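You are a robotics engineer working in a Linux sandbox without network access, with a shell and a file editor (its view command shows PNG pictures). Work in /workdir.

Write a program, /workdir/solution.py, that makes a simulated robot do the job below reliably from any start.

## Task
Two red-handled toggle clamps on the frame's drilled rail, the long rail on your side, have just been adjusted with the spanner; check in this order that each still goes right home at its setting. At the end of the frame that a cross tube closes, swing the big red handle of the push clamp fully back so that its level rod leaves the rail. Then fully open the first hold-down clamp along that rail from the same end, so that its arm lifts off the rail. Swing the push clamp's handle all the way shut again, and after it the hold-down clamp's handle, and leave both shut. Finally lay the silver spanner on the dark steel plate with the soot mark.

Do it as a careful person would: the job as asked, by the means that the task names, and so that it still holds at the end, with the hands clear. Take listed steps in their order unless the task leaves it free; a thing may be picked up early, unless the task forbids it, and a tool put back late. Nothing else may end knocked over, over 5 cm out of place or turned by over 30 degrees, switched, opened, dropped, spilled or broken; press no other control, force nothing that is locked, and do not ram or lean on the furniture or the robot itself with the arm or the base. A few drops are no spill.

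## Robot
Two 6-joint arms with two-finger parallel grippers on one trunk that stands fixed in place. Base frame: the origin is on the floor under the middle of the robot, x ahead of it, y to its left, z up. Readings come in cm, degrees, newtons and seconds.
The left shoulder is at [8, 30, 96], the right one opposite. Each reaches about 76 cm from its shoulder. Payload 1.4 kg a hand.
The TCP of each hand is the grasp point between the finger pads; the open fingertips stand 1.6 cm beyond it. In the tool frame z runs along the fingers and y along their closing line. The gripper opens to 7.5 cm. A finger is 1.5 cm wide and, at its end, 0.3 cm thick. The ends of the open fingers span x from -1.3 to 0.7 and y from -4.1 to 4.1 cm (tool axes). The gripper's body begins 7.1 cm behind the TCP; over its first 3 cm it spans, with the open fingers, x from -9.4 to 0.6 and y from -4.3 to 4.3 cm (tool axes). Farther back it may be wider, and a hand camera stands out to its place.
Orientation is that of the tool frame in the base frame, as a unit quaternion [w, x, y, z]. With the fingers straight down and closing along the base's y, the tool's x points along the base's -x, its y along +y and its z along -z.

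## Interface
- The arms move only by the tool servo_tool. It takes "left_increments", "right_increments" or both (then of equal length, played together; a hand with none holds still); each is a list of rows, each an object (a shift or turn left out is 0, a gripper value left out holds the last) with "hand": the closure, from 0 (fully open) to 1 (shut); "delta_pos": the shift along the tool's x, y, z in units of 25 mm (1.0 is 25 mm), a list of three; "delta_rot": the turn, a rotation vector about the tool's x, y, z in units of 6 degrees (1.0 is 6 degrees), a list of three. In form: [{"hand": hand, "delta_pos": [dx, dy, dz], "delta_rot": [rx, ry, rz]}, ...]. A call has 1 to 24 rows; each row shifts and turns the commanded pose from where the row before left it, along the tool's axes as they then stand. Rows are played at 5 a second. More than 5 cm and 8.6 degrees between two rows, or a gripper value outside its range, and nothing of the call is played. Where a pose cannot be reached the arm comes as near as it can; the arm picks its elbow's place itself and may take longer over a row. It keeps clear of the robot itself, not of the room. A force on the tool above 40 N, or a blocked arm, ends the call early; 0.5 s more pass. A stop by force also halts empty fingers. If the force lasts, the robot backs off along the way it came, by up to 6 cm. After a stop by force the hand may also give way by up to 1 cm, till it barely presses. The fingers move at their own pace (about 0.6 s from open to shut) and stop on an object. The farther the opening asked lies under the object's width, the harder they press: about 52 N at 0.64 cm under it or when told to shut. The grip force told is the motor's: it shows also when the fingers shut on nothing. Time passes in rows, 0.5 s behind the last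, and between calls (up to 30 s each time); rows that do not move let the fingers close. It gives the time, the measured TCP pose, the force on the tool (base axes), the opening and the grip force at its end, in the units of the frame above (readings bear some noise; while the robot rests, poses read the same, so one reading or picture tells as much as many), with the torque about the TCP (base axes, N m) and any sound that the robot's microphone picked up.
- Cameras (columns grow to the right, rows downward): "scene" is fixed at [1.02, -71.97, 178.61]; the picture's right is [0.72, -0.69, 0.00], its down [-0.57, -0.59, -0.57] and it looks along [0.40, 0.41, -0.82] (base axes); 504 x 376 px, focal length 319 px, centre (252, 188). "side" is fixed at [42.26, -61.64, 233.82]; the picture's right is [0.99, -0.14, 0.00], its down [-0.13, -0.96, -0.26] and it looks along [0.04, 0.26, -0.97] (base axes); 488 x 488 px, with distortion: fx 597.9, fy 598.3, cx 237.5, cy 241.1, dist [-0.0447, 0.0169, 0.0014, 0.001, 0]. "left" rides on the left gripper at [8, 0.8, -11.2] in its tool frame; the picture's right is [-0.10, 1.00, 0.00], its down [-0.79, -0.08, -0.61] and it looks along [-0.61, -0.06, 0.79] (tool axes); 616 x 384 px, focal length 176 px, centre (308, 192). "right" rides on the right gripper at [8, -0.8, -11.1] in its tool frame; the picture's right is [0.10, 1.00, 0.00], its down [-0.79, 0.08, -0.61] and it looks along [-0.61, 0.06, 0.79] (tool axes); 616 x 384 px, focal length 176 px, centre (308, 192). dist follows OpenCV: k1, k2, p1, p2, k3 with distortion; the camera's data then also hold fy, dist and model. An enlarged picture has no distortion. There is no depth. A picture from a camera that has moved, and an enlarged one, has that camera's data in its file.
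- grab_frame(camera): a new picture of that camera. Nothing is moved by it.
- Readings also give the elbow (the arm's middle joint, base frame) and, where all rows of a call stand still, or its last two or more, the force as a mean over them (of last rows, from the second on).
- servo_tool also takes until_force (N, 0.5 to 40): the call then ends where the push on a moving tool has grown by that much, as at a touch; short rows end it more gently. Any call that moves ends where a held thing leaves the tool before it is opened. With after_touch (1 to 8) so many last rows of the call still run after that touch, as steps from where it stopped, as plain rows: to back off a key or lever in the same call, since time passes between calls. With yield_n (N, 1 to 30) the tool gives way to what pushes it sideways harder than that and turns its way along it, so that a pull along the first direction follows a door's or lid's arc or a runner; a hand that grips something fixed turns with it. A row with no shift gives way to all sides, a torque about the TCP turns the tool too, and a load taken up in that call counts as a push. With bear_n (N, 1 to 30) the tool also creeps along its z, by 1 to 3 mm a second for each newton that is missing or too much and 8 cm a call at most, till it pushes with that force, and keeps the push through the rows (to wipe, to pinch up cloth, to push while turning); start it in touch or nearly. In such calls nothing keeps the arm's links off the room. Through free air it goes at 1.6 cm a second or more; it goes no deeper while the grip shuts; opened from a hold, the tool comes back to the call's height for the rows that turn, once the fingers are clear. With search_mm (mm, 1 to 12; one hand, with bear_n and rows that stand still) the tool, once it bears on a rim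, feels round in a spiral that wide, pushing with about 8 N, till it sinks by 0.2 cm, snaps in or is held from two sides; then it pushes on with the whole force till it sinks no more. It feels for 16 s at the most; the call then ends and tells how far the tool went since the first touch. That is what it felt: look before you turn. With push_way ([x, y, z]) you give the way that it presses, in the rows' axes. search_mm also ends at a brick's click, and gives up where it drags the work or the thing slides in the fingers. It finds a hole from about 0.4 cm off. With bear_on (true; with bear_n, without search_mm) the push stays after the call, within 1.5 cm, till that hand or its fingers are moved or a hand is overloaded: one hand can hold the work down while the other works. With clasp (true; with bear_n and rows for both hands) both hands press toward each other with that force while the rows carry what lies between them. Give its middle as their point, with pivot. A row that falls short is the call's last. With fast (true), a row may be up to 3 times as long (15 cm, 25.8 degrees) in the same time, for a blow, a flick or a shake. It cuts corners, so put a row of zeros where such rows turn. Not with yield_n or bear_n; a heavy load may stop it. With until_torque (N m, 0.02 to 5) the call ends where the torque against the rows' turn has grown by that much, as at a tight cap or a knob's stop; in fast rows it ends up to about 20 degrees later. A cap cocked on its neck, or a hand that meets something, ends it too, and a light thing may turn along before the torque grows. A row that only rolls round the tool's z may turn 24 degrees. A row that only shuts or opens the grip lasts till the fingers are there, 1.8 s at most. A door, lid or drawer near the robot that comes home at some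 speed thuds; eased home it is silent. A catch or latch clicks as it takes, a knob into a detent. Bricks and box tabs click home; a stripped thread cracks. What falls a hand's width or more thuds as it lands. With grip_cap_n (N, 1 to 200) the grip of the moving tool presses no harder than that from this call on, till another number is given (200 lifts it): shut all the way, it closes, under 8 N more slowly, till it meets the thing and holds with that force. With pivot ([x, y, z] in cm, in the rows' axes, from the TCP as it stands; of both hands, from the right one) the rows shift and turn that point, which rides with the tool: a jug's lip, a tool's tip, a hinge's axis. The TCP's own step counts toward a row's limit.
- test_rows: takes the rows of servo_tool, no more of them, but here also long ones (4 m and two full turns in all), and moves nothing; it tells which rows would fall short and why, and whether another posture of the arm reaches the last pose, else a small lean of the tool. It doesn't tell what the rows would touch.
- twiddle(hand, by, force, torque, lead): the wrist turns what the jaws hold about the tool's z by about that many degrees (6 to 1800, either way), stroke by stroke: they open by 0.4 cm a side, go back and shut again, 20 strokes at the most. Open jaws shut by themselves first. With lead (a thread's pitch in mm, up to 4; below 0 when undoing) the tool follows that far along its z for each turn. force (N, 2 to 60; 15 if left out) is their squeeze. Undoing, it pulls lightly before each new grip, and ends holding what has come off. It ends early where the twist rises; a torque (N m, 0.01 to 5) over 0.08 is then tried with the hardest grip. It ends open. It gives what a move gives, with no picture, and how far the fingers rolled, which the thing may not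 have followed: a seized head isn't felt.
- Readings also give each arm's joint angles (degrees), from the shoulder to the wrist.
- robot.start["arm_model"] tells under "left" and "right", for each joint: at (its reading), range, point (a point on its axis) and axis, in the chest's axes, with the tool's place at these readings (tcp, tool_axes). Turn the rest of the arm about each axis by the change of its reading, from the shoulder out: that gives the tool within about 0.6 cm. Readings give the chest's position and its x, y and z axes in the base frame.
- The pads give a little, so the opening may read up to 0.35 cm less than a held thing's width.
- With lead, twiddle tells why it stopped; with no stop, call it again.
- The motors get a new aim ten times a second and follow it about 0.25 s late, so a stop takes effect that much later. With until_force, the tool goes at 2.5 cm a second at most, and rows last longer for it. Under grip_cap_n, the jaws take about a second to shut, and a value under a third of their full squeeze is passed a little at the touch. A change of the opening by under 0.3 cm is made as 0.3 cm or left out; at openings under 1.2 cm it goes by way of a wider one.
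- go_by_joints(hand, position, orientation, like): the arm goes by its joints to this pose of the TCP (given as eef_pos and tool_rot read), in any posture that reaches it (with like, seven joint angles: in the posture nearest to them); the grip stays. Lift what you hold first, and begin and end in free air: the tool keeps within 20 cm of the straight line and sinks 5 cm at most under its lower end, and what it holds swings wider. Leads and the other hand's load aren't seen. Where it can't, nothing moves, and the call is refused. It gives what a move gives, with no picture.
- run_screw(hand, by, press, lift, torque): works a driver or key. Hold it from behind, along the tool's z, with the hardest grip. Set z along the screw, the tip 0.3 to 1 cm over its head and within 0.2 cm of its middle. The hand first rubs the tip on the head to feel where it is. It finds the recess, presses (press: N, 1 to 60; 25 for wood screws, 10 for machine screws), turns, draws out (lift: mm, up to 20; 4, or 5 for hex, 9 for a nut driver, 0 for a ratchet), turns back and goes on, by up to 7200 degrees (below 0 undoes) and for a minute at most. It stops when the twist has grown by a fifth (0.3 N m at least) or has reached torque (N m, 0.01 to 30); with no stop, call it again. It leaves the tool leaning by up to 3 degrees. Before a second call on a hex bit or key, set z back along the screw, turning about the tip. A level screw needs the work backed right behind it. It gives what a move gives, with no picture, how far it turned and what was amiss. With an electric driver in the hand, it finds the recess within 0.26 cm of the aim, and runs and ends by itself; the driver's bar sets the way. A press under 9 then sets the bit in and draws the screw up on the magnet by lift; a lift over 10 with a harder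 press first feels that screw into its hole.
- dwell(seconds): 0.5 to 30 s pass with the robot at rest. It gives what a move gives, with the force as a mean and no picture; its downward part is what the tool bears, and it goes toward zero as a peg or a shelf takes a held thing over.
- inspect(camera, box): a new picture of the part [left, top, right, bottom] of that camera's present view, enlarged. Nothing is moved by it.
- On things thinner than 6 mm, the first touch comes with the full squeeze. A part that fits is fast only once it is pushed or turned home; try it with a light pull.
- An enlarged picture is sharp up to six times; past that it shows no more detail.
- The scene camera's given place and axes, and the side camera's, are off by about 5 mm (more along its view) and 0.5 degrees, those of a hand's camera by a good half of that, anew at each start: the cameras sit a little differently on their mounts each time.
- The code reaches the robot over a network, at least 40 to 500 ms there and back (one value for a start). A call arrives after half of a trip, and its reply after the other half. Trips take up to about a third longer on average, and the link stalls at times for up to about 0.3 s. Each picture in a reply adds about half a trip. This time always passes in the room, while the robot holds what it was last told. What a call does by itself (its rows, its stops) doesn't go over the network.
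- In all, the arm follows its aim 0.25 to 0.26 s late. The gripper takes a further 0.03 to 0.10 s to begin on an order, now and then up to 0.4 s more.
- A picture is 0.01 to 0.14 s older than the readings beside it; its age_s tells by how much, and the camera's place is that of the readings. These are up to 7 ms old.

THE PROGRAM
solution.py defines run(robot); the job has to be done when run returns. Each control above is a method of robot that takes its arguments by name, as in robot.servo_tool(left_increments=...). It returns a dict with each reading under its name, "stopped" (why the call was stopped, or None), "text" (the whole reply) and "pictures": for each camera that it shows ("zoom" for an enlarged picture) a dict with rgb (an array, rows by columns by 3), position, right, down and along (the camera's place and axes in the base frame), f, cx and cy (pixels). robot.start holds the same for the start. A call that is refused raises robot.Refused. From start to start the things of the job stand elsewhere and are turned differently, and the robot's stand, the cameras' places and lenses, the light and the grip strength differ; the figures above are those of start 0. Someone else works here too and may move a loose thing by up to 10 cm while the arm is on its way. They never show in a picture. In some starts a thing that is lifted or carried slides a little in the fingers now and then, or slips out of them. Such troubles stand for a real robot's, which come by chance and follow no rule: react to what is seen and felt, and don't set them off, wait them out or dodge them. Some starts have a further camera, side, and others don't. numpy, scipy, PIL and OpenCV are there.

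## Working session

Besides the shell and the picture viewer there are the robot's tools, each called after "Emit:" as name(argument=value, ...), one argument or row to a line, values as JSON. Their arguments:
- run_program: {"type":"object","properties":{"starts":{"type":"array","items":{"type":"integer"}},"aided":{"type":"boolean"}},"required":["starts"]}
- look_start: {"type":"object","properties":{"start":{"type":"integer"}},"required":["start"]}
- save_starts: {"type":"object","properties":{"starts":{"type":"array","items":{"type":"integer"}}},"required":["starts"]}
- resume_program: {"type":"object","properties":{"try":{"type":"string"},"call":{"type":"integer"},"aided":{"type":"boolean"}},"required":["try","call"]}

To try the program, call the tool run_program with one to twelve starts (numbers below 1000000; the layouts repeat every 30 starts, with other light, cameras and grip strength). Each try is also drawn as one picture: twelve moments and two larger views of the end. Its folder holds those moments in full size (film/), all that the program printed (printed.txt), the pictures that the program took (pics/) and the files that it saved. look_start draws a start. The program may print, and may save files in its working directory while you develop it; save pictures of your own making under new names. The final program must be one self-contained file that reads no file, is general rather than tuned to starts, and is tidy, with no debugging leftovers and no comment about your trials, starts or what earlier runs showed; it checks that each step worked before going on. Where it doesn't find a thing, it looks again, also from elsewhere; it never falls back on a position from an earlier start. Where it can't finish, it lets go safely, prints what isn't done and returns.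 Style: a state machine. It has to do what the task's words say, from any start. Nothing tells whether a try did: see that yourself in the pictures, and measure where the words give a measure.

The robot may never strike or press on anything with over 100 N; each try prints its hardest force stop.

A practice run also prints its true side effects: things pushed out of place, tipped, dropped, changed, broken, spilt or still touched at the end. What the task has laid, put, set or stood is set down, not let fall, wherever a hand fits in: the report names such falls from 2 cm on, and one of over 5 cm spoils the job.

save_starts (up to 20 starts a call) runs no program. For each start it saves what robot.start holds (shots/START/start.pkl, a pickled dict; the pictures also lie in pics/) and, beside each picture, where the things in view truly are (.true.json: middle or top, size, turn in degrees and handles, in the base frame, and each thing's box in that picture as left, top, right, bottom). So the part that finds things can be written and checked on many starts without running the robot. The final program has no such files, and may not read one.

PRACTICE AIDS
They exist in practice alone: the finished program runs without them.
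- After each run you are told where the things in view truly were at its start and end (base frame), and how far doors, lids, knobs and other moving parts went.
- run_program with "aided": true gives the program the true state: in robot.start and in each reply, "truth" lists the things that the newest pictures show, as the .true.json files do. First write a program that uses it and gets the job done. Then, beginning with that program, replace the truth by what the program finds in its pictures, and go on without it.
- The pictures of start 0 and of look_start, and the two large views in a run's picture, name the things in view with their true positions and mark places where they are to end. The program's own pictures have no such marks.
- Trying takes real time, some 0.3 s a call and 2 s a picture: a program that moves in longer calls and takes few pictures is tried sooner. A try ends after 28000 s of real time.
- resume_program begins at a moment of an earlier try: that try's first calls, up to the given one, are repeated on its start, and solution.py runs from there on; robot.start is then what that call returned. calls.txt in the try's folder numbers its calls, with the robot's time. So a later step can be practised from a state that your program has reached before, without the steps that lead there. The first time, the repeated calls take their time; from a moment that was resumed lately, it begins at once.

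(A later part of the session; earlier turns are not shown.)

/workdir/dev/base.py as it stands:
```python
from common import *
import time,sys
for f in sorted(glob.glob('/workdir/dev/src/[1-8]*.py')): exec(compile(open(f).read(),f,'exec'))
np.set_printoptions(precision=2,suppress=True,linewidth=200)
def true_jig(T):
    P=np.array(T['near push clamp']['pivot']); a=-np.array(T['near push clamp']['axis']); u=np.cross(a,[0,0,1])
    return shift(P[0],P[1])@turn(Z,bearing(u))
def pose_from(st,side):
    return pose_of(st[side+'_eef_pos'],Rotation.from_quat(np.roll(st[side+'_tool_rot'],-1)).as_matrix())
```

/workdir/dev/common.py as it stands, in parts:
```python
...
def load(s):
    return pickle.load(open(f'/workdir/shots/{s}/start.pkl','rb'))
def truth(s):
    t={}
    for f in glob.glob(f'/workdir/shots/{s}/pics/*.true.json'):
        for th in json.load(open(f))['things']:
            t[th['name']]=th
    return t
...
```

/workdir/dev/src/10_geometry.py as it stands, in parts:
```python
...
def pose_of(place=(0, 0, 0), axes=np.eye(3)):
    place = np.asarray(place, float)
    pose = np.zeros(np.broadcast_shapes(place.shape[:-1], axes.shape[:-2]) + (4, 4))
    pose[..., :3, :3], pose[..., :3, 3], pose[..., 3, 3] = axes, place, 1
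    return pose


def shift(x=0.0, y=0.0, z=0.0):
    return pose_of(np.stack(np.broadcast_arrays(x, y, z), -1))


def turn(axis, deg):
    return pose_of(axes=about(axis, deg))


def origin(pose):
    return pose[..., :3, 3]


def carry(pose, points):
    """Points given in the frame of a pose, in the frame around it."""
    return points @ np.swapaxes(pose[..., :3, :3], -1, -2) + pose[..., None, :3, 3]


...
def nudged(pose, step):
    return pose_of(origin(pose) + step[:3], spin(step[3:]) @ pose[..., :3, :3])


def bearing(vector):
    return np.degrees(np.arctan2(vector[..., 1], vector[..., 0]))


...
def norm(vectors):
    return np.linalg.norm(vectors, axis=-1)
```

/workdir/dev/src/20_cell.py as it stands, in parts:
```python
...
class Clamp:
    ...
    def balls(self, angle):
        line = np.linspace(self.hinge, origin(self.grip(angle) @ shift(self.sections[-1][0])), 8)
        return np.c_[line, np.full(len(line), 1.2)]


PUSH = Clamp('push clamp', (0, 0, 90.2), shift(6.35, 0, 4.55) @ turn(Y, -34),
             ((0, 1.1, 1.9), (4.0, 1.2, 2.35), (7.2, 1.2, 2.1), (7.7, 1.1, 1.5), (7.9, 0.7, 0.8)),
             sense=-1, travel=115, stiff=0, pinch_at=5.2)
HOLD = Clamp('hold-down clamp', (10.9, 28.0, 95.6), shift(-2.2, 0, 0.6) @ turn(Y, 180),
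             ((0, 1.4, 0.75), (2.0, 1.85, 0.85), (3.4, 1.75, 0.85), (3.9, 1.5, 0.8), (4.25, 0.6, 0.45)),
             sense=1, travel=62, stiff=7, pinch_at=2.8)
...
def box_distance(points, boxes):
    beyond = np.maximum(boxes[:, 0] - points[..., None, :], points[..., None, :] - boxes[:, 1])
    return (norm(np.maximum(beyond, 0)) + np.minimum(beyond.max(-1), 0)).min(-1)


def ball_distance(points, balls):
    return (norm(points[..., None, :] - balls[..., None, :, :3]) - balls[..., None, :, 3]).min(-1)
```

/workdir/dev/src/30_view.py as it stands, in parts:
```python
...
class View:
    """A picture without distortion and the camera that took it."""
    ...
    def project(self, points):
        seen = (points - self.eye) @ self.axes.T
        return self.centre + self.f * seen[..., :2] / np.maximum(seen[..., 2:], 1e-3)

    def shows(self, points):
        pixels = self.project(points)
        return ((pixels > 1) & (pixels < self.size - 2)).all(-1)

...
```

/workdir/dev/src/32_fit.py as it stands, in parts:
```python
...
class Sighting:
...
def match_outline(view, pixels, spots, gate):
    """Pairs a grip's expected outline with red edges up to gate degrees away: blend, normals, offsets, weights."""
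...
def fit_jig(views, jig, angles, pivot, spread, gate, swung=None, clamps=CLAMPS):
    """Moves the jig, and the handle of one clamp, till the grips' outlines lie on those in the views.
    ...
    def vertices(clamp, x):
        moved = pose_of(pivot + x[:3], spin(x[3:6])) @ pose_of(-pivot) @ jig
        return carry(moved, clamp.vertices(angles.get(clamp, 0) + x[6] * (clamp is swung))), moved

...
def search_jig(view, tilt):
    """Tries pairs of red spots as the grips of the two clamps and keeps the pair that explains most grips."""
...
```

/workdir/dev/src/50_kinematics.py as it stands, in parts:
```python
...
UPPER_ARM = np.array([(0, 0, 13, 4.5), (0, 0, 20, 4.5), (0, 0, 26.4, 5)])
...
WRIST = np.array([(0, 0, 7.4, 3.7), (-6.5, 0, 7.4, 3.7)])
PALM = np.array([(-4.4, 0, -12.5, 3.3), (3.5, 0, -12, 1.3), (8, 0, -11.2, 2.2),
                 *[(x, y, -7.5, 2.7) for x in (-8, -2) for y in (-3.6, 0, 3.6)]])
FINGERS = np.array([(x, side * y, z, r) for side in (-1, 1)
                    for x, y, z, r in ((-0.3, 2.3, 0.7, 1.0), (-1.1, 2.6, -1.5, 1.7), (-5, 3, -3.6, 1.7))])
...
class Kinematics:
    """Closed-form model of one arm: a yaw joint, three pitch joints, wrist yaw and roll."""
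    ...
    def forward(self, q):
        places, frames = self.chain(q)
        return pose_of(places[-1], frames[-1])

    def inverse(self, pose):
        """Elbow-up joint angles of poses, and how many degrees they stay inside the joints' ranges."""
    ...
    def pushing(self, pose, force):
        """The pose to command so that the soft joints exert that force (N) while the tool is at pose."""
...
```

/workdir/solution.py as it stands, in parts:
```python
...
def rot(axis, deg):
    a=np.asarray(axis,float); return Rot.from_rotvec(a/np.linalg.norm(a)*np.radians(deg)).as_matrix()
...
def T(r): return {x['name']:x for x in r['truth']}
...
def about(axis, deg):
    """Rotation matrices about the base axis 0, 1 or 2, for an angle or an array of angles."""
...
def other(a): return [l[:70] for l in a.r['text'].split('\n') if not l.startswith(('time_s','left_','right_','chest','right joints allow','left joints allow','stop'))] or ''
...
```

View /workdir/v/c.png

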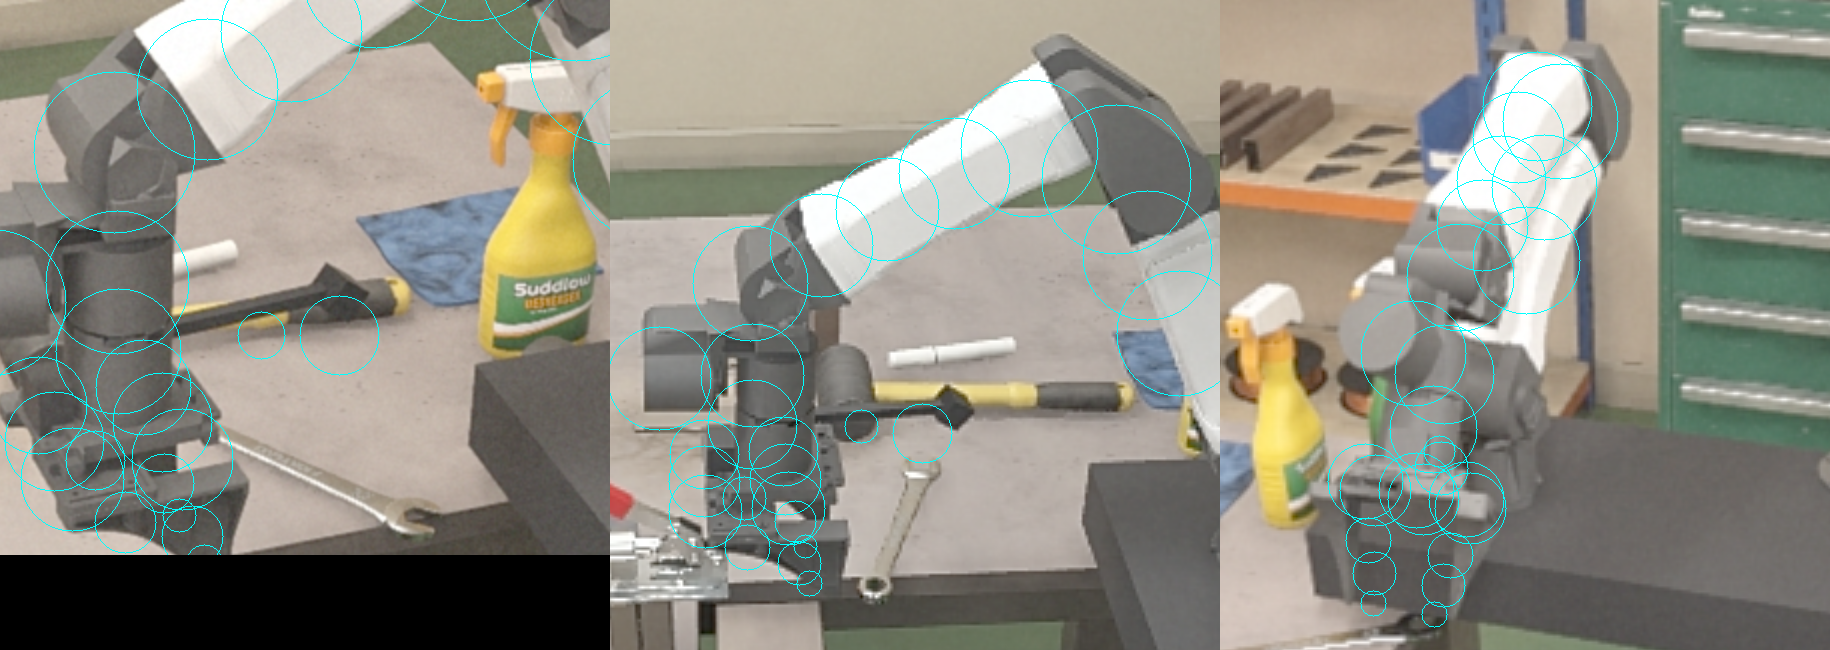

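```bash
cd /workdir/dev/src && sed -i 's/(3.5, 0, -12, 1.3), (8, 0, -11.2, 2.2)/(3.5, 0, -12.4, 1.3), (8.7, 0, -12.3, 2.2)/' 50_kinematics.py && cat > 52_room.py <<'E'
class Room:
    """What one arm has to keep clear of. Till the jig is found, that is everything as low as the jig."""

    def __init__(self, model, jig, balls):
        self.model, self.jig, self.balls = model, jig, balls

    def distance(self, points):
        """From the jig and from what stands on the bench."""
        if self.jig is None:
            return points[..., 2] - JIG_BOXES[:, 1, 2].max()
        return box_distance(carry(np.linalg.inv(self.jig), points), JIG_BOXES)

    def clearance(self, q, touching=False):
        """The arm's least distance from anything; touching lets the fingers meet the bench and the handles."""
        balls = self.model.balls(q)
        inner, outer = balls[..., :len(UPPER_ARM) + 3, :], balls[..., len(UPPER_ARM) + 2:, :]
        points, hand = outer[..., :3], slice(-len(PALM) - len(FINGERS), None)
        free = np.minimum(points[..., 2] - BENCH, ball_distance(points, self.balls))
        if touching:
            free[..., -len(FINGERS):] = np.inf
        free[..., hand] = np.minimum(free[..., hand], ball_distance(points[..., hand, :], inner))
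        free = np.minimum(free, np.minimum(self.distance(points), box_distance(points, ROBOT_BOXES)))
        return (free - outer[..., 3]).min(-1)

    def strain(self, poses, touching=False):
        """0 for poses with joint range and clearance to spare, 1 or more for those that can't be taken."""
        q, room = self.model.inverse(poses)
        strain = np.clip(1 - room / 16, 0, 9) ** 2
        near = room > -5
        strain[near] += np.clip(1 - self.clearance(q[near], touching) / 3, 0, 9) ** 2
        return strain

    def route(self, start, goal):
        """Joint angles along the clearest short way: straight, or with the arm raised or drawn in on the way."""
        lifts = np.array([(0, -shoulder, elbow, 0, 0, 0) for shoulder, elbow in
                          ((0, 0), (10, 0), (25, 0), (45, 0), (30, 30), (60, 50), (0, -20), (10, -45))])
        ends = self.clearance(np.array([start, goal]))
        wanted = np.interp(np.arange(40), [0, 4, 35, 39], np.minimum([ends[0], 5, 5, ends[1]], 5))
        best = None
        for first, last in product(start + lifts, goal + lifts):
            corners = np.clip([start, first, last, goal], *self.model.limits)
            run = np.r_[0, np.cumsum(np.abs(np.diff(corners, axis=0)).max(1) + 1e-6)]
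            way = np.stack([np.interp(np.linspace(0, run[-1], 40), run, joint) for joint in corners.T], -1)
            lack = np.maximum(wanted - self.clearance(way), 0).max()
            if best is None or lack + run[-1] / 200 < best[0]:
                best = lack + run[-1] / 200, corners, way
        _, corners, way = best
        if self.clearance(way).min() < min(0.5, ends.min() - 0.5):
            raise Setback('no free way for the arm')
        return np.concatenate([np.linspace(a, b, int(np.abs(b - a).max() / 4) + 2)[1:]
                               for a, b in zip(corners, corners[1:])])


E
cat > 54_arm.py <<'E'
class Arm:
    """Moves one arm. aim is the commanded pose, pose the measured one."""

    def __init__(self, robot, side):
        self.robot, self.side = robot, side
        self.model = Kinematics(robot.start, side)
        self.read(robot.start)
        self.aim = self.pose

    def read(self, reply):
        quaternion = np.roll(reply[f'{self.side}_tool_rot'], -1)
        self.pose = pose_of(reply[f'{self.side}_eef_pos'], Rotation.from_quat(quaternion).as_matrix())
        self.opening = reply[f'{self.side}_grip_width']
        self.q = self.model.inverse(self.pose)[0]

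    def servo(self, rows, **options):
        reply = self.robot.servo_tool(**{f'{self.side}_increments': rows}, **options)
        self.read(reply)
        if reply['stopped']:
            self.aim = self.pose
        return not reply['stopped']

    def play(self, poses, pace=4.5):
        """Commands the poses one after another, at most pace cm a row; tells whether all rows ran."""
        rows, aims = [], [self.aim]
        for pose in poses:
            step = gap(pose, aims[-1])
            count = int(max(norm(step[:3]) / pace, norm(step[3:]) / min(4 * pace, 8))) + 1
            for _ in range(count):
                inward = aims[-1][:3, :3].T / count
                rows.append({'delta_pos': (inward @ step[:3] / 2.5).tolist(),
                             'delta_rot': (inward @ step[3:] / 6).tolist()})
                aims.append(nudged(aims[-1], step / count))
        for first in range(0, len(rows), 24):
            self.aim = aims[min(first + 24, len(rows))]
            if not self.servo(rows[first:first + 24]):
                return False
        return True

    def move(self, poses, pace=4.5):
        if not self.play(poses, pace):
            raise Setback(f'the {self.side} arm was stopped on its way')

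    def settle(self, pose, within=0.2):
        """Goes straight to a pose nearby, and makes up for what friction and sag leave undone."""
        for attempt in range(5):
            miss = gap(pose, self.pose)
            if norm(miss[:3]) < within and norm(miss[3:]) < 10 * within:
                return
            aim = nudged(self.aim, miss * (0.8 if attempt else 1))
            if norm(origin(aim) - origin(pose)) > 2.5:
                return
            self.move([aim], pace=1.2)

    def set_fingers(self, opening, force=200):
        self.servo([{'hand': 1 - opening / 7.5}, {}, {}], grip_cap_n=force)

    def relax(self):
        """Takes the load off whatever the hand holds or presses on."""
        self.play([self.pose], pace=2)


E
cat > 15_errors.py <<'E'
class Setback(Exception):
    """A step did not work out and may be tried again."""


E
cat > 60_strokes.py <<'E'
# ---------------------------------------------------------------------------------------------
# Working a clamp
# ---------------------------------------------------------------------------------------------

STAND_OFF = 6.0


@dataclass
class Stroke:
    """One way to hold a clamp's grip while it goes from start to end.

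    With roll 0 the fingers pinch the grip's sides and may pivot on them, from the first pitch to the last.
    With roll 90 they clasp its top and underside and turn with it.
    """
    clamp: Clamp
    start: float
    end: float
    at: float
    heading: float
    roll: float
    pitches: tuple = None

    def tool(self, angle):
        """The tool's pose in the jig's frame."""
        grip = self.clamp.grip(angle) @ shift(self.at)
        if self.roll:
            return grip @ turn(Z, self.heading) @ turn(Y, -90) @ turn(Z, self.roll)
        first, last = self.pitches
        pitch = first + (last - first) * np.clip((angle - self.start) / (self.end - self.start), 0, 1)
        return pose_of(origin(grip), about(Z, self.heading) @ about(Y, 90 + pitch))

    def width(self):
        return max(section[2 if self.roll else 1] for section in self.clamp.sections)


def possible_strokes(clamp, start, end, stiff):
    """Strokes with how awkward each is. Only a deep, straight clasp gets a handle over its dead centre."""
    if stiff:
        return [(Stroke(clamp, start, end, 1.4, heading, roll), abs(heading) / 60)
                for heading, roll in product((-20, -10, 0, 10, 20), (-90, 90))]
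    pitches = range(0, 61, 10)
    pinches = [(Stroke(clamp, start, end, clamp.pinch_at, heading, 0, (first, last)),
                abs(heading) / 25 + (abs(first - 35) + abs(last - 35) + abs(first - last)) / 300)
               for heading, first, last in product((-10, 0, 10), pitches, pitches)
               if abs(first - last) <= abs(end - start) / 2]
    clasps = [(Stroke(clamp, start, end, clamp.pinch_at, heading, roll), 0.5)
              for heading, roll in product(range(-120, 121, 10), (-90, 90))]
    return pinches + clasps


def lever_over(arm, stroke, jig, force):
    """Turns the clasped grip through the clamp's stiff part while the hand pushes the same way."""
    sense = np.sign(stroke.end - stroke.start)
    offset = gap(arm.pose, jig @ stroke.tool(stroke.start))
    for share in (0.25, 0.5, 0.75, 1):
        angle = stroke.start + share * (stroke.end - stroke.start)
        pose = nudged(jig @ stroke.tool(angle), offset)
        way = origin(jig @ stroke.tool(angle + sense)) - origin(jig @ stroke.tool(angle))
        aim = arm.model.pushing(pose, min(1.5 * share, 1) * force * way / norm(way))
        if not arm.play([aim] * 3, pace=2) or arm.opening < stroke.width() / 2:
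            return


def swing(arm, stroke, jig, most):
    """Leads the held grip along its arc, pushing harder where it lags, till it stands at its stop."""
    sense = np.sign(stroke.end - stroke.start)
    offset = gap(arm.pose, jig @ stroke.tool(stroke.start))
    hinge = origin(jig @ pose_of(stroke.clamp.hinge)) + offset[:3]
    axis = jig[:3, Y] * stroke.clamp.sense * sense
    angle, force, step, stalls = stroke.start, 1.0, 8, 0
    for _ in range(45):
        spoke = np.cross(axis, np.cross(origin(arm.pose) - hinge, axis))
        way = np.cross(axis, spoke) / norm(spoke)
        lead = np.clip(angle + sense * step, -step, stroke.clamp.travel + step)
        pose = nudged(jig @ stroke.tool(lead), offset)
        if not arm.play([arm.model.pushing(pose, force * way)] * 2, pace=2):
            most -= 1
        now = origin(arm.pose) - hinge
        gain = np.degrees(np.arctan2(now @ way, now @ spoke / norm(spoke)))
        angle += sense * gain
        stalls = stalls + 1 if force >= most and gain < 1.5 else 0
        if stalls == 2 or sense * (angle - stroke.end) > 20 or arm.opening < stroke.width() / 2:
            return
        force = np.clip(force + 2 * (1 - gain / step), 0, most)


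E
cat > 70_cell.py <<'E'
# ---------------------------------------------------------------------------------------------
# The robot in its work cell
# ---------------------------------------------------------------------------------------------

REST_POSTURES = np.array([(yaw, *shape, 0, 0) for yaw in range(-90, 91, 15)
                          for shape in ((-35, 110, 45), (-60, 150, 5))], float)


class Cell:
    """The robot together with what it knows of the jig."""

    def __init__(self, robot):
        self.robot = robot
        self.arms = [Arm(robot, 'right'), Arm(robot, 'left')]
        self.cameras = {name: View(picture) for name, picture in robot.start['pictures'].items()
                        if name not in ('right', 'left')}
        self.jig = None
        self.angles = dict.fromkeys(CLAMPS, 0.0)
        self.shut_sightings = {}

    def room(self, arm, angles=None):
        balls = [other.model.balls(other.q) for other in self.arms if other is not arm]
        if self.jig is not None:
            handles = np.concatenate([clamp.balls((angles or self.angles)[clamp]) for clamp in CLAMPS[:4]])
            balls.append(np.c_[carry(self.jig, handles[:, :3]), handles[:, 3]])
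        return Room(arm.model, self.jig, np.concatenate(balls))

    def travel(self, arm, pose):
        way = self.room(arm).route(arm.q, arm.model.inverse(pose)[0])
        arm.move(arm.model.forward(way))

    def rest(self, arm, points, always=False):
        """Folds the arm up where it hides the points least, unless it is out of the cameras' way as it is."""
        def openness(q):
            gaps = [ball_distance(np.linspace(points, camera.eye, 50).reshape(-1, 3), arm.model.balls(q)).min(-1)
                    for camera in self.cameras.values()]
            return np.clip(gaps, -5, 5).T @ [1 if name == 'scene' else 0.1 for name in self.cameras]

        if always or openness(arm.q) < 3:
            poses = arm.model.forward(REST_POSTURES)
            costs = 20 * self.room(arm).strain(poses) - openness(REST_POSTURES) + norm(REST_POSTURES - arm.q) / 100
            self.travel(arm, poses[costs.argmin()])

    def enlarge(self, camera, view, points):
        """A sharp view of the part of a camera's view that holds the points, if it holds any."""
        if not view.shows(points).any():
            return None
        pixels = view.project(points)
        low, high = np.maximum(pixels.min(0) - 12, 0), np.minimum(pixels.max(0) + 12, view.size)
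        return View(self.robot.inspect(camera=camera, box=[int(n) for n in (*low, *high)])['pictures']['zoom'])

    def whole_view(self, camera):
        """A new picture; a fixed camera's is enlarged by nothing, which takes its distortion out."""
        if camera not in self.cameras:
            return View(self.robot.grab_frame(camera=camera)['pictures'][camera])
        box = [0, 0, *self.cameras[camera].size.tolist()]
        return View(self.robot.inspect(camera=camera, box=box)['pictures']['zoom'])

    def arc(self, clamp, angles=None):
        """Points of the clamp's grip at these angles, or all along its travel."""
        angles = np.linspace(0, clamp.travel, 5) if angles is None else np.asarray(angles)
        return carry(self.jig, clamp.vertices(angles)[:, ::13].reshape(-1, 3))

    def find_jig(self):
        sightings = {name: search_jig(self.whole_view(name), 0.5) for name in self.cameras}
        sightings = {name: seen for name, seen in sightings.items() if seen and sum(seen.matches.values()) > 1.4}
        if not sightings:
            raise Setback('the clamps are not in sight')
        middle = shift(*np.mean([PUSH.hinge, HOLD.hinge], 0))
        best = max(sightings.values(), key=lambda seen: sum(seen.matches.values())).jig @ middle
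        agreed = np.mean([seen.jig @ middle for seen in sightings.values()
                          if norm(origin(seen.jig @ middle - best)) < 5], 0)
        self.jig = shift(*origin(agreed)[:2]) @ turn(Z, bearing(agreed[:3, X])) @ shift(*-origin(middle)[:2])

    def note_shut_clamps(self):
        """Notes how each fixed camera sees the shut handles; later angles are measured from that."""
        for arm in self.arms:
            self.rest(arm, np.r_[self.arc(PUSH), self.arc(HOLD)])
        for name, clamp in product(self.cameras, (PUSH, HOLD)):
            view = self.enlarge(name, self.cameras[name], self.arc(clamp))
            if view:
                seen = fit_jig([view], self.jig, self.angles, self.arc(clamp, [0]).mean(0),
                               (1, 1, 0.5, 0.3, 0.3, 0.5, 1), 1.5, clamps=[clamp])
                if seen.matches[clamp] > 0.5:
                    self.shut_sightings[name, clamp] = seen

    def measure(self, clamp, expected):
        """Looks how far the handle is open."""
        for arm in self.arms:
            self.rest(arm, self.arc(clamp, [expected]))
        sightings = []
        for name, camera in self.cameras.items():
            if (name, clamp) in self.shut_sightings:
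                view = self.enlarge(name, camera, self.arc(clamp))
                sightings.append(read_angle(view, self.shut_sightings[name, clamp].jig, clamp))
        sightings = [seen for seen in sightings if seen.matches[clamp] > 0.45]
        if not sightings:
            raise Setback(f"the {clamp.name}'s handle is not in sight")
        angle = np.average([seen.angle for seen in sightings], weights=[seen.doubt ** -2 for seen in sightings])
        self.angles[clamp] = float(np.clip(angle, 0, clamp.travel))
        return self.angles[clamp]

    def hand_sighting(self, arm, clamp, jig, leeway=1.0):
        """The jig as the hand's camera sees it, given that the hand is where its readings say."""
        view = self.whole_view(arm.side)
        doubt = (1.2, 1.2, 1.2, 4, 4, 4, leeway)
        seen = fit_jig([view], jig, self.angles, origin(arm.pose), doubt, 16, clamp)
        close = self.enlarge(arm.side, view, carry(seen.jig, clamp.vertices(seen.angle)))
        if close:
            seen = fit_jig([view, close], seen.jig, self.angles, origin(arm.pose), doubt, 3, clamp)
        return seen

    def plan_stroke(self, clamp, start, end, stiff):
        strokes, awkward = zip(*possible_strokes(clamp, start, end, stiff))
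        angles = np.linspace(start, max(end, 0), 6)
        tools = self.jig @ np.array([stroke.tool(angles) for stroke in strokes])
        costs = []
        for arm in self.arms:
            rooms = [self.room(arm, {**self.angles, clamp: angle}) for angle in angles]
            strains = [room.strain(tools[:, i], touching=True) for i, room in enumerate(rooms)]
            strains += [rooms[i].strain(tools[:, i] @ shift(z=-STAND_OFF), touching=True) for i in (0, -1)]
            costs.append(np.max(strains, 0) + np.mean(strains, 0) + awkward)
        side, choice = np.unravel_index(np.argmin(costs), np.shape(costs))
        if costs[side][choice] > 2.5:
            raise Setback(f"neither hand reaches the {clamp.name}'s handle")
        return self.arms[side], strokes[choice]

    def take_hold(self, arm, stroke, squeeze):
        """Brings the open fingers round the grip, guided by the hand's camera, and shuts them."""
        tool = stroke.tool(stroke.start)
        arm.set_fingers(stroke.width() + 3)
        self.travel(arm, self.jig @ tool @ shift(z=-STAND_OFF))
        jig = self.jig
        for back in (STAND_OFF, 0, 0, 0):
            seen = self.hand_sighting(arm, stroke.clamp, jig)
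            if seen.matches[stroke.clamp] > 0.5:
                jig = seen.jig
            elif back:
                raise Setback(f"the hand's camera does not show the {stroke.clamp.name}'s handle")
            if norm(origin(jig @ tool - arm.pose)) < 0.3:
                break
            arm.settle(jig @ tool @ shift(z=-back), within=0.4)
            arm.settle(jig @ tool)
        arm.set_fingers(0, squeeze)
        return abs(arm.opening - stroke.width()) < 0.6

    def work(self, clamp, goal, effort):
        """Moves the handle toward the goal with one hold on it, lets go and looks where it stands."""
        start, brink = self.angles[clamp], clamp.stiff
        stiff = brink > 0 and start < (brink - 2 if goal else brink + 9)
        end = goal if not stiff else brink + 11 + 2 * effort if goal else -10 - 2 * effort
        arm, stroke = self.plan_stroke(clamp, start, end, stiff)
        if self.take_hold(arm, stroke, 200 if stiff else 32 + 6 * effort):
            if stiff:
                lever_over(arm, stroke, self.jig, 7 + 2 * effort)
            else:
                swing(arm, stroke, self.jig, 8 + effort)
        arm.relax()
        arm.set_fingers(stroke.width() + 3)
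        arm.move([arm.pose @ shift(z=-STAND_OFF)], pace=1.5)
        return self.measure(clamp, max(end, 0))


E
cat >> 32_fit.py <<'E'
def read_angle(view, jig, clamp):
    """The handle's angle in the view of a camera whose sight of the jig is known."""
    def match(angle):
        return match_outline(view, view.project(carry(jig, clamp.vertices(angle))), np.zeros((0, 2)), 1)[3].sum()

    guess = max(np.arange(0, clamp.travel + 2, 2), key=match)
    hinge = origin(jig @ pose_of(clamp.hinge))
    return fit_jig([view], jig, {clamp: guess}, hinge, (0.03, 0.03, 0.03, 0.3, 0.3, 0.3, 10), 0.01, clamp, [clamp])


E
cd .. && cat > harness.py <<'E'
# ---- dev harness ----
import pickle, time as _t, traceback
np.set_printoptions(precision=2,suppress=True,linewidth=200)
class Spy:
    def __init__(s,robot):
        s._r=robot; s.start=robot.start; s.Refused=robot.Refused; s.T={}; s.n=0; s.log=[]; s.t=0; s.note(robot.start)
    def note(s,r):
        for x in r.get('truth') or []: s.T[x['name']]=x
        s.t=r.get('time_s',s.t)
        if 'right_eef_pos' in r: s.last={k:v for k,v in r.items() if k.startswith(('left','right'))}
    def __getattr__(s,k):
        f=getattr(s._r,k)
        def g(**kw):
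            r=f(**kw); s.n+=1; s.note(r)
            o=[l[:90] for l in r['text'].split('\n') if 'out of reach' in l or 'sound' in l or 'would' in l]
            if r['stopped'] or o: print(f'  [{s.n}]',r['stopped'],o)
            s.log.append(dict(n=s.n,k=k,kw={a:b for a,b in kw.items() if 'incr' not in a},T={a:s.T.get(a) for a in ('near push clamp','drilled rail near clamp','spanner','wide test plate')},read=s.last,t=s.t,text=r['text'] if r['stopped'] or o else ''))
            return r
        return g
    def ang(s,c): return s.T.get('near push clamp' if c is PUSH else 'drilled rail near clamp',{}).get('now')
SPY=None
def after(owner,name,fn):
    old=getattr(owner,name) if owner else globals()[name]
    def new(*a,**k):
        r=old(*a,**k); fn(r,*a,**k); return r
    if owner: setattr(owner,name,new)
    else: globals()[name]=new
def _hs(r,cell,arm,clamp,jig,leeway=1):
    true=cell.jig@np.linalg.inv(r.jig)@arm.pose; g=gap(true,arm.pose); R=arm.pose[:3,:3]
    print(f'  [{SPY.n}] hand err',g[:3],'rot(tool)',R.T@g[3:],'m',np.array(list(r.matches.values())).round(1),f'ang {r.angle:.1f}+-{r.doubt:.1f}')
after(Cell,'hand_sighting',_hs)
after(Cell,'plan_stroke',lambda r,*a:print(f'[{SPY.n}] t{SPY.t:.0f}',r[0].side,r[1].clamp.name,round(r[1].start,1),r[1].end,'h',r[1].heading,'roll',r[1].roll,r[1].pitches))
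after(Cell,'take_hold',lambda r,c,arm,s,q:print(f'  [{SPY.n}] hold',r,arm.opening,SPY.last[arm.side+'_grasp_force'],'true',SPY.ang(s.clamp)))
after(None,'read_angle',lambda r,v,j,c:print(f'  [{SPY.n}] angle {r.angle:.1f}+-{r.doubt:.1f} m {r.matches[c]:.2f} true',SPY.ang(c)))
def traced(name):
    old=globals()[name]
    def new(arm,s,*a):
        n=len(SPY.log); r=old(arm,s,*a); k='near push clamp' if s.clamp is PUSH else 'drilled rail near clamp'
        print(' ',name,' '.join(f"{(e['T'][k] or {}).get('now',0):.0f}/{e['read'][arm.side+'_grip_width']:.1f}" for e in SPY.log[n:])); return r
    globals()[name]=new
traced('swing'); traced('lever_over')
_run=run
def run(robot):
    global SPY
    SPY=Spy(robot)
    if NO_SIDE: robot.start['pictures'].pop('side',None)
    t=_t.process_time()
    try: _run(SPY)
    except Exception: traceback.print_exc(file=__import__('sys').stdout)
    print('END calls',SPY.n,'time',SPY.t,'cpu',round(_t.process_time()-t))
    pickle.dump(SPY.log,open('log.pkl','wb')); print(' '*2500)
E
cat > build.sh <<'E'
#!/bin/bash
# build.sh [final|dev|noside] [main file]
cd /workdir/dev
main=${2:-src/90_job.py}
if [ "$1" = final ]; then cat src/[0-8]*.py $main > ../solution.py
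else (cat src/[0-8]*.py $main; echo; [ "$1" = noside ] && echo NO_SIDE=True || echo NO_SIDE=False; cat harness.py) > ../solution.py; fi
python3 -c "import sys; sys.path.insert(0,'/workdir'); sys.dont_write_bytecode=True; import solution" && wc -l ../solution.py
E
chmod +x build.sh; cat > m1.py <<'E'
def run(robot):
    cell=Cell(robot)
    for arm in cell.arms:
        arm.move([shift(z=max(0,99-arm.pose[2,3]))@arm.pose])
    for arm in cell.arms:
        cell.rest(arm,np.array([[60,-20,90.]]),True)
    cell.find_jig(); print(origin(cell.jig),bearing(cell.jig[:3,0]))
    cell.note_shut_clamps(); print({(k[0],k[1].name):round(v.matches[k[1]],2) for k,v in cell.shut_sightings.items()})
    for clamp,goal in ((PUSH,115),(HOLD,62),(PUSH,0),(HOLD,0)):
        for k in range(4):
            if abs(cell.work(clamp,goal,max(0,k-1))-goal)<3: break
E
cat > tp.py <<'E'
from base import *
class R:
    def __init__(s,st): s.start=st
seen=set()
for s in range(30):
    J=true_jig(truth(s)); key=tuple(origin(J))
    if key in seen: continue
    seen.add(key); c=Cell(R(load(s))); c.jig=J; t=time.time()
    for a in c.arms: a.q=np.array([0,-35,110,45,0,0.])
    out=[]
    for cl,a,b,st in ((PUSH,0,115,0),(HOLD,0,18,1),(HOLD,16,62,0),(PUSH,115,0,0),(HOLD,62,0,0),(HOLD,7,-10,1)):
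        c.angles[cl]=a
        try: arm,k=c.plan_stroke(cl,a,b,st)
        except Setback as e: out.append('FAIL'); continue
        an=np.linspace(a,max(b,0),6); q,room=arm.model.inverse(J@k.tool(an)); clr=min(c.room(arm,{**c.angles,cl:x}).clearance(y,True) for x,y in zip(an,q))
        out.append(f'{arm.side[0]} h{k.heading} r{k.roll} {k.pitches or ""} room {room.min():.0f} clr {clr:.1f}'); c.angles[cl]=max(b,0)
    print(s,key[:2],' | '.join(out),round(time.time()-t,1))
E
python3 tp.py | sed 's/np.float64//g'
```

```text
0 ((58.2), (-32.6)) r h0 r0 (30, 30) room 42 clr 1.2 | r h0 r-90  room 28 clr 0.7 | r h0 r0 (30, 20) room 37 clr 2.4 | r h0 r0 (30, 30) room 42 clr 1.2 | r h0 r0 (20, 30) room 38 clr 2.4 | l h0 r90  room 28 clr 0.7 0.5
1 ((58.2), (-27.6)) r h0 r0 (30, 30) room 42 clr 1.2 | l h0 r90  room 28 clr 0.7 | r h0 r0 (30, 20) room 18 clr 2.4 | r h0 r0 (30, 30) room 42 clr 1.2 | l h0 r0 (20, 30) room 24 clr 2.4 | l h0 r90  room 28 clr 0.7 0.5
3 ((53.2), (-27.6)) r h0 r0 (30, 30) room 33 clr 1.2 | l h0 r90  room 28 clr 0.7 | l h0 r0 (30, 30) room 27 clr 2.4 | r h0 r0 (30, 30) room 33 clr 1.2 | r h0 r0 (30, 30) room 23 clr 2.4 | l h0 r90  room 28 clr 0.7 0.5
4 ((53.2), (-32.6)) r h0 r0 (30, 30) room 33 clr 1.2 | r h0 r90  room 19 clr 0.7 | r h0 r0 (30, 30) room 41 clr 2.4 | r h0 r0 (30, 30) room 33 clr 1.2 | r h0 r0 (30, 30) room 41 clr 2.4 | r h0 r90  room 24 clr 0.7 0.5
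5 ((57.1), (4.0)) r h0 r0 (20, 20) room 12 clr 1.2 | r h0 r90  room 24 clr 0.7 | l h0 r0 (40, 40) room 45 clr 2.4 | r h0 r0 (20, 20) room 12 clr 1.2 | l h0 r0 (40, 40) room 45 clr 2.4 | r h0 r90  room 26 clr 0.7 0.5
7 ((48.2), (-27.6)) r h0 r0 (30, 30) room 26 clr 1.2 | l h0 r90  room 28 clr 0.7 | r h0 r0 (40, 40) room 21 clr 2.4 | r h0 r0 (30, 30) room 26 clr 1.2 | l h0 r0 (40, 40) room 25 clr 2.4 | l h0 r90  room 28 clr 0.7 0.5
11 ((48.2), (-32.6)) r h0 r0 (30, 30) room 26 clr 1.2 | r h0 r-90  room 26 clr 0.7 | r h0 r0 (40, 40) room 40 clr 2.4 | r h0 r0 (30, 30) room 26 clr 1.2 | r h0 r0 (40, 40) room 40 clr 2.4 | l h0 r-90  room 22 clr 0.7 0.5
21 ((64.2), (4.0)) l h90 r90  room 29 clr -0.0 | r h0 r90  room 26 clr 0.7 | l h0 r0 (40, 40) room 47 clr 2.4 | l h110 r90  room 10 clr -0.3 | l h0 r0 (40, 40) room 47 clr 2.4 | r h0 r90  room 27 clr 0.7 0.4
25 ((48.2), (-22.6)) r h0 r0 (30, 30) room 28 clr 1.2 | r h0 r-90  room 28 clr 0.7 | l h0 r0 (40, 40) room 42 clr 2.4 | r h0 r0 (30, 30) room 28 clr 1.2 | l h0 r0 (40, 40) room 42 clr 2.4 | r h0 r-90  room 28 clr 0.7 0.5
```

```bash
cd /workdir/dev && sed -i 's/shift(self.sections\[-1\]\[0\])), 8)/shift(self.sections[-1][0] - 1.2)), 8)/' src/20_cell.py && cat > t.py <<'E'
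from base import *
class R:
    def __init__(s,st): s.start=st
s=21; J=true_jig(truth(s)); c=Cell(R(load(s))); c.jig=J; arm=c.arms[1]; c.arms[0].q=np.array([0,-35,110,45,0,0.])
for hold,h in ((0,90),(0,70),(0,60),(62,110),(62,70),(62,60),(62,50)):
    k=Stroke(PUSH,0,115,5.2,h,90); o=[]
    for x in np.linspace(0,115,5):
        q,room=arm.model.inverse(J@k.tool(x)); r=c.room(arm,{**c.angles,PUSH:x,HOLD:hold}); B=arm.model.balls(q); d=r.distance(B[:,:3])-B[:,3]; e=ball_distance(B[:19,:3],r.balls)-B[:19,3]
        o.append(f'{room:.0f} {q[2:].round()} box {d.argmin()}:{d.min():.1f} ball {e.argmin()}:{e.min():.1f} {r.clearance(q,True):.1f}')
    print(hold,h,' | '.join(o))
E
python3 t.py; ./build.sh dev m1.py
```

```text
0 90 40 [ 60. -32.  41. -56.] box 18:-0.0 ball 7:2.0 -0.0 | 53 [ 75. -33.  35. -27.] box 7:6.7 ball 17:3.6 3.6 | 52 [ 90. -36.  27.   2.] box 12:8.0 ball 17:3.6 3.6 | 43 [103. -45.  18.  30.] box 12:8.0 ball 17:3.6 3.6 | 29 [110. -59.  10.  59.] box 12:8.3 ball 17:3.6 3.6
0 70 -25 [ 14.  18.  58. -40.] box 18:-0.1 ball 17:4.1 -0.1 | 17 [ 37.  19.  43. -12.] box 22:7.4 ball 17:3.1 3.1 | 48 [68.  6. 24. 11.] box 22:9.8 ball 17:3.1 3.1 | 69 [ 89. -12.   3.  33.] box 22:9.8 ball 17:3.1 3.1 | 50 [102. -38. -13.  58.] box 22:10.3 ball 17:3.1 3.1
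0 60 -69 [ 14.  37.  63. -25.] box 22:1.3 ball 14:4.8 1.3 | -37 [14. 47. 44. -2.] box 22:6.0 ball 17:4.3 4.3 | 26 [45. 30. 21. 14.] box 22:9.7 ball 17:2.9 2.9 | 57 [77.  5. -4. 32.] box 22:9.7 ball 17:2.9 2.9 | 62 [ 95. -26. -24.  56.] box 22:10.1 ball 17:2.9 2.9
62 110 29 [ 77. -59.  20. -62.] box 15:-0.3 ball 6:2.0 -0.3 | 21 [ 86. -67.  23. -36.] box 12:4.1 ball 17:3.8 3.8 | 14 [ 95. -74.  26.  -9.] box 12:4.1 ball 17:3.8 3.8 | 10 [103. -78.  30.  21.] box 12:4.1 ball 17:3.8 3.8 | 11 [108. -77.  34.  54.] box 12:4.1 ball 17:3.8 3.8
62 70 -25 [ 14.  18.  58. -40.] box 18:-0.1 ball 6:1.5 -0.1 | 17 [ 37.  19.  43. -12.] box 22:7.4 ball 17:3.1 3.1 | 48 [68.  6. 24. 11.] box 22:9.8 ball 17:3.1 3.1 | 69 [ 89. -12.   3.  33.] box 22:9.8 ball 17:3.1 3.1 | 50 [102. -38. -13.  58.] box 22:10.3 ball 17:3.1 3.1
62 60 -69 [ 14.  37.  63. -25.] box 22:1.3 ball 6:3.0 1.3 | -37 [14. 47. 44. -2.] box 22:6.0 ball 17:4.3 4.3 | 26 [45. 30. 21. 14.] box 22:9.7 ball 17:2.9 2.9 | 57 [77.  5. -4. 32.] box 22:9.7 ball 17:2.9 2.9 | 62 [ 95. -26. -24.  56.] box 22:10.1 ball 17:2.9 2.9
62 50 -123 [14. 61. 65. -5.] box 15:1.3 ball 6:4.2 1.3 | -82 [14. 62. 43.  7.] box 22:4.7 ball 15:4.2 4.2 | -26 [14. 58. 17. 17.] box 22:8.6 ball 17:3.3 3.3 | 40 [ 60.  24. -11.  30.] box 22:9.6 ball 17:2.7 2.7 | 54 [ 84. -11. -34.  52.] box 22:10.0 ball 17:2.7 2.7
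826 ../solution.py
```

Emit:
run_program(
  starts=[2,7],
  aided=true,
)

```text
start 2: the program ran to its end; ended at 276 s after 247 calls; force stops 2, the hardest at 45 N; side effects: clamp left near is still touched; picture: runs/013_start2/film.png
truly, at the start (base frame, cm): near push clamp middle [65.7, -27.6, 95.4], turned to -0.0 degrees (shut 0.0, open 115.0); drilled rail near clamp middle [66.3, 0.4, 96.2], turned to -0.0 degrees (shut 0.0, open 62.0); spanner middle [38.3, -52.0, 76.5], turned -168.0 degrees; wide test plate middle [56.8, -47.6, 76.2], turned 97.0 degrees; far push clamp middle [65.7, 24.8, 95.4], turned to -0.0 degrees (shut 0.0, open 115.0); near push clamp plunger middle [68.4, -27.6, 91.2], slid to 0.04 (shut 0.0, open 3.0); far push clamp plunger middle [68.4, 24.8, 91.2], slid to 0.04 (shut 0.0, open 3.0); tape measure middle [13.0, -48.0, 79.3], turned 30.0 degrees; drilled rail far clamp middle [66.3, 50.6, 96.2], turned to -0.0 degrees (shut 0.0, open 62.0); rubber mallet middle [32.0, -66.0, 78.9], turned 0.0 degrees; degreaser spray trigger middle [13.1, -58.5, 94.0], turned to -0.0 degrees (shut 0.0, open 20.0); anti-spatter spray trigger middle [4.9, -48.0, 94.0], turned to -0.0 degrees (shut 0.0, open 20.0); drilled steel rail middle [76.6, 45.5, 91.0], turned 0.0 degrees; drilled rail far clamp bar middle [75.4, 50.6, 96.7], turned to 0.0 degrees (shut 0.0, open 90.0); degreaser spray middle [10.0, -58.5, 87.2], turned -180.0 degrees; long flat bar middle [59.0, -66.0, 76.3], turned -3.0 degrees
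truly, at the end (base frame, cm): near push clamp middle [65.7, -27.6, 95.4], turned to -0.0 degrees (shut 0.0, open 115.0); drilled rail near clamp middle [66.4, 0.4, 96.6], turned to 7.3 degrees (shut 0.0, open 62.0); spanner middle [38.3, -52.0, 76.5], turned -168.0 degrees; wide test plate middle [56.8, -47.6, 76.2], turned 97.0 degrees; drilled rail near clamp bar middle [75.1, 0.4, 96.3], turned to 0.2 degrees (shut 0.0, open 90.0); far push clamp middle [65.7, 24.8, 95.4], turned to -0.0 degrees (shut 0.0, open 115.0); far push clamp plunger middle [68.4, 24.8, 91.2], slid to 0.04 (shut 0.0, open 3.0); near push clamp plunger middle [68.4, -27.6, 91.2], slid to 0.04 (shut 0.0, open 3.0); end tube clamp middle [88.0, -16.2, 96.2], turned to -0.0 degrees (shut 0.0, open 62.0); end tube clamp bar middle [88.0, -25.0, 96.2], turned to 0.0 degrees (shut 0.0, open 90.0); plain cross tube middle [88.6, 24.8, 91.0], turned 0.0 degrees; plain rail near clamp bar middle [102.5, 0.3, 96.2], turned to 0.0 degrees (shut 0.0, open 90.0)
truly, parts that move: near push clamp turns from 0 (shut) to 115 (open) degrees: -0 at the start, -0 to 115 on the way, -0 at the end; drilled rail near clamp turns from 0 (shut) to 62 (open) degrees: -0 at the start, -0 to 62 on the way, 7.3 at the end; far push clamp turns from 0 (shut) to 115 (open) degrees: -0 at the start, -0 to -0 on the way, -0 at the end; near push clamp plunger slides from 0 (shut) to 30 (open) mm: 0.4 at the start, 0.4 to 30 on the way, 0.4 at the end; far push clamp plunger slides from 0 (shut) to 30 (open) mm: 0.4 at the start, 0.4 to 0.4 on the way, 0.4 at the end; drilled rail far clamp turns from 0 (shut) to 62 (open) degrees: -0 at the start, -0 to -0 on the way, -0 at the end; degreaser spray trigger turns from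 0 (shut) to 20 (open) degrees: -0 at the start, -0 to -0 on the way, -0 at the end; anti-spatter spray trigger turns from 0 (shut) to 20 (open) degrees: -0 at the start, -0 to -0 on the way, -0 at the end

start 7: the program ran to its end; ended at 297 s after 215 calls; force stops 0; side effects: none; picture: runs/013_start7/film.png
truly, at the start (base frame, cm): near push clamp middle [55.7, -27.6, 95.4], turned to -0.0 degrees (shut 0.0, open 115.0); drilled rail near clamp middle [56.3, 0.4, 96.2], turned to -0.0 degrees (shut 0.0, open 62.0); spanner middle [31.6, -47.7, 76.3], turned -110.0 degrees; wide test plate middle [59.3, -44.3, 76.2], turned 97.0 degrees; far push clamp middle [55.7, 24.8, 95.4], turned to -0.0 degrees (shut 0.0, open 115.0); near push clamp plunger middle [58.4, -27.6, 91.2], slid to 0.04 (shut 0.0, open 3.0); far push clamp plunger middle [58.4, 24.8, 91.2], slid to 0.04 (shut 0.0, open 3.0); drilled rail far clamp middle [56.3, 50.6, 96.2], turned to -0.0 degrees (shut 0.0, open 62.0); drilled steel rail middle [66.6, 45.5, 91.0], turned 0.0 degrees; drilled rail far clamp bar middle [65.4, 50.6, 96.7], turned to 0.0 degrees (shut 0.0, open 90.0); rubber mallet middle [22.0, -66.0, 78.9], turned 0.0 degrees; long flat bar middle [49.0, -66.0, 76.3], turned -3.0 degrees; plain cross tube middle [78.6, 24.8, 91.0], turned 0.0 degrees; end tube clamp bar middle [78.0, -25.0, 96.2], turned to 0.0 degrees (shut 0.0, open 90.0); drilled rail near clamp bar middle [65.1, 0.4, 96.2], turned to 0.0 degrees (shut 0.0, open 90.0); end tube clamp middle [78.0, -16.2, 96.2], turned to -0.0 degrees (shut 0.0, open 62.0)
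truly, at the end (base frame, cm): near push clamp middle [55.7, -27.6, 95.4], turned to -0.0 degrees (shut 0.0, open 115.0); drilled rail near clamp middle [56.3, 0.4, 96.2], turned to -0.0 degrees (shut 0.0, open 62.0); spanner middle [31.6, -47.7, 76.3], turned -110.0 degrees; wide test plate middle [59.3, -44.3, 76.2], turned 97.0 degrees; near push clamp plunger middle [58.4, -27.6, 91.2], slid to 0.04 (shut 0.0, open 3.0); far push clamp middle [55.7, 24.8, 95.4], turned to -0.0 degrees (shut 0.0, open 115.0); far push clamp plunger middle [58.4, 24.8, 91.2], slid to 0.04 (shut 0.0, open 3.0); drilled rail near clamp bar middle [65.1, 0.4, 96.2], turned to 0.0 degrees (shut 0.0, open 90.0)
truly, parts that move: near push clamp turns from 0 (shut) to 115 (open) degrees: -0 at the start, -0 to 115 on the way, -0 at the end; drilled rail near clamp turns from 0 (shut) to 62 (open) degrees: -0 at the start, -0 to 62 on the way, -0 at the end; far push clamp turns from 0 (shut) to 115 (open) degrees: -0 at the start, -0 to -0 on the way, -0 at the end; near push clamp plunger slides from 0 (shut) to 30 (open) mm: 0.4 at the start, 0.4 to 30 on the way, 0.4 at the end; far push clamp plunger slides from 0 (shut) to 30 (open) mm: 0.4 at the start, 0.4 to 0.4 on the way, 0.4 at the end; drilled rail far clamp turns from 0 (shut) to 62 (open) degrees: -0 at the start, -0 to -0 on the way, -0 at the end; drilled rail far clamp bar turns from 0 (shut) to 90 (open) degrees: 0 at the start, 0 to 0 on the way, 0 at the end; end tube clamp bar turns from 0 (shut) to 90 (open) degrees: 0 at the start, 0 to 0 on the way, 0 at the end
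```

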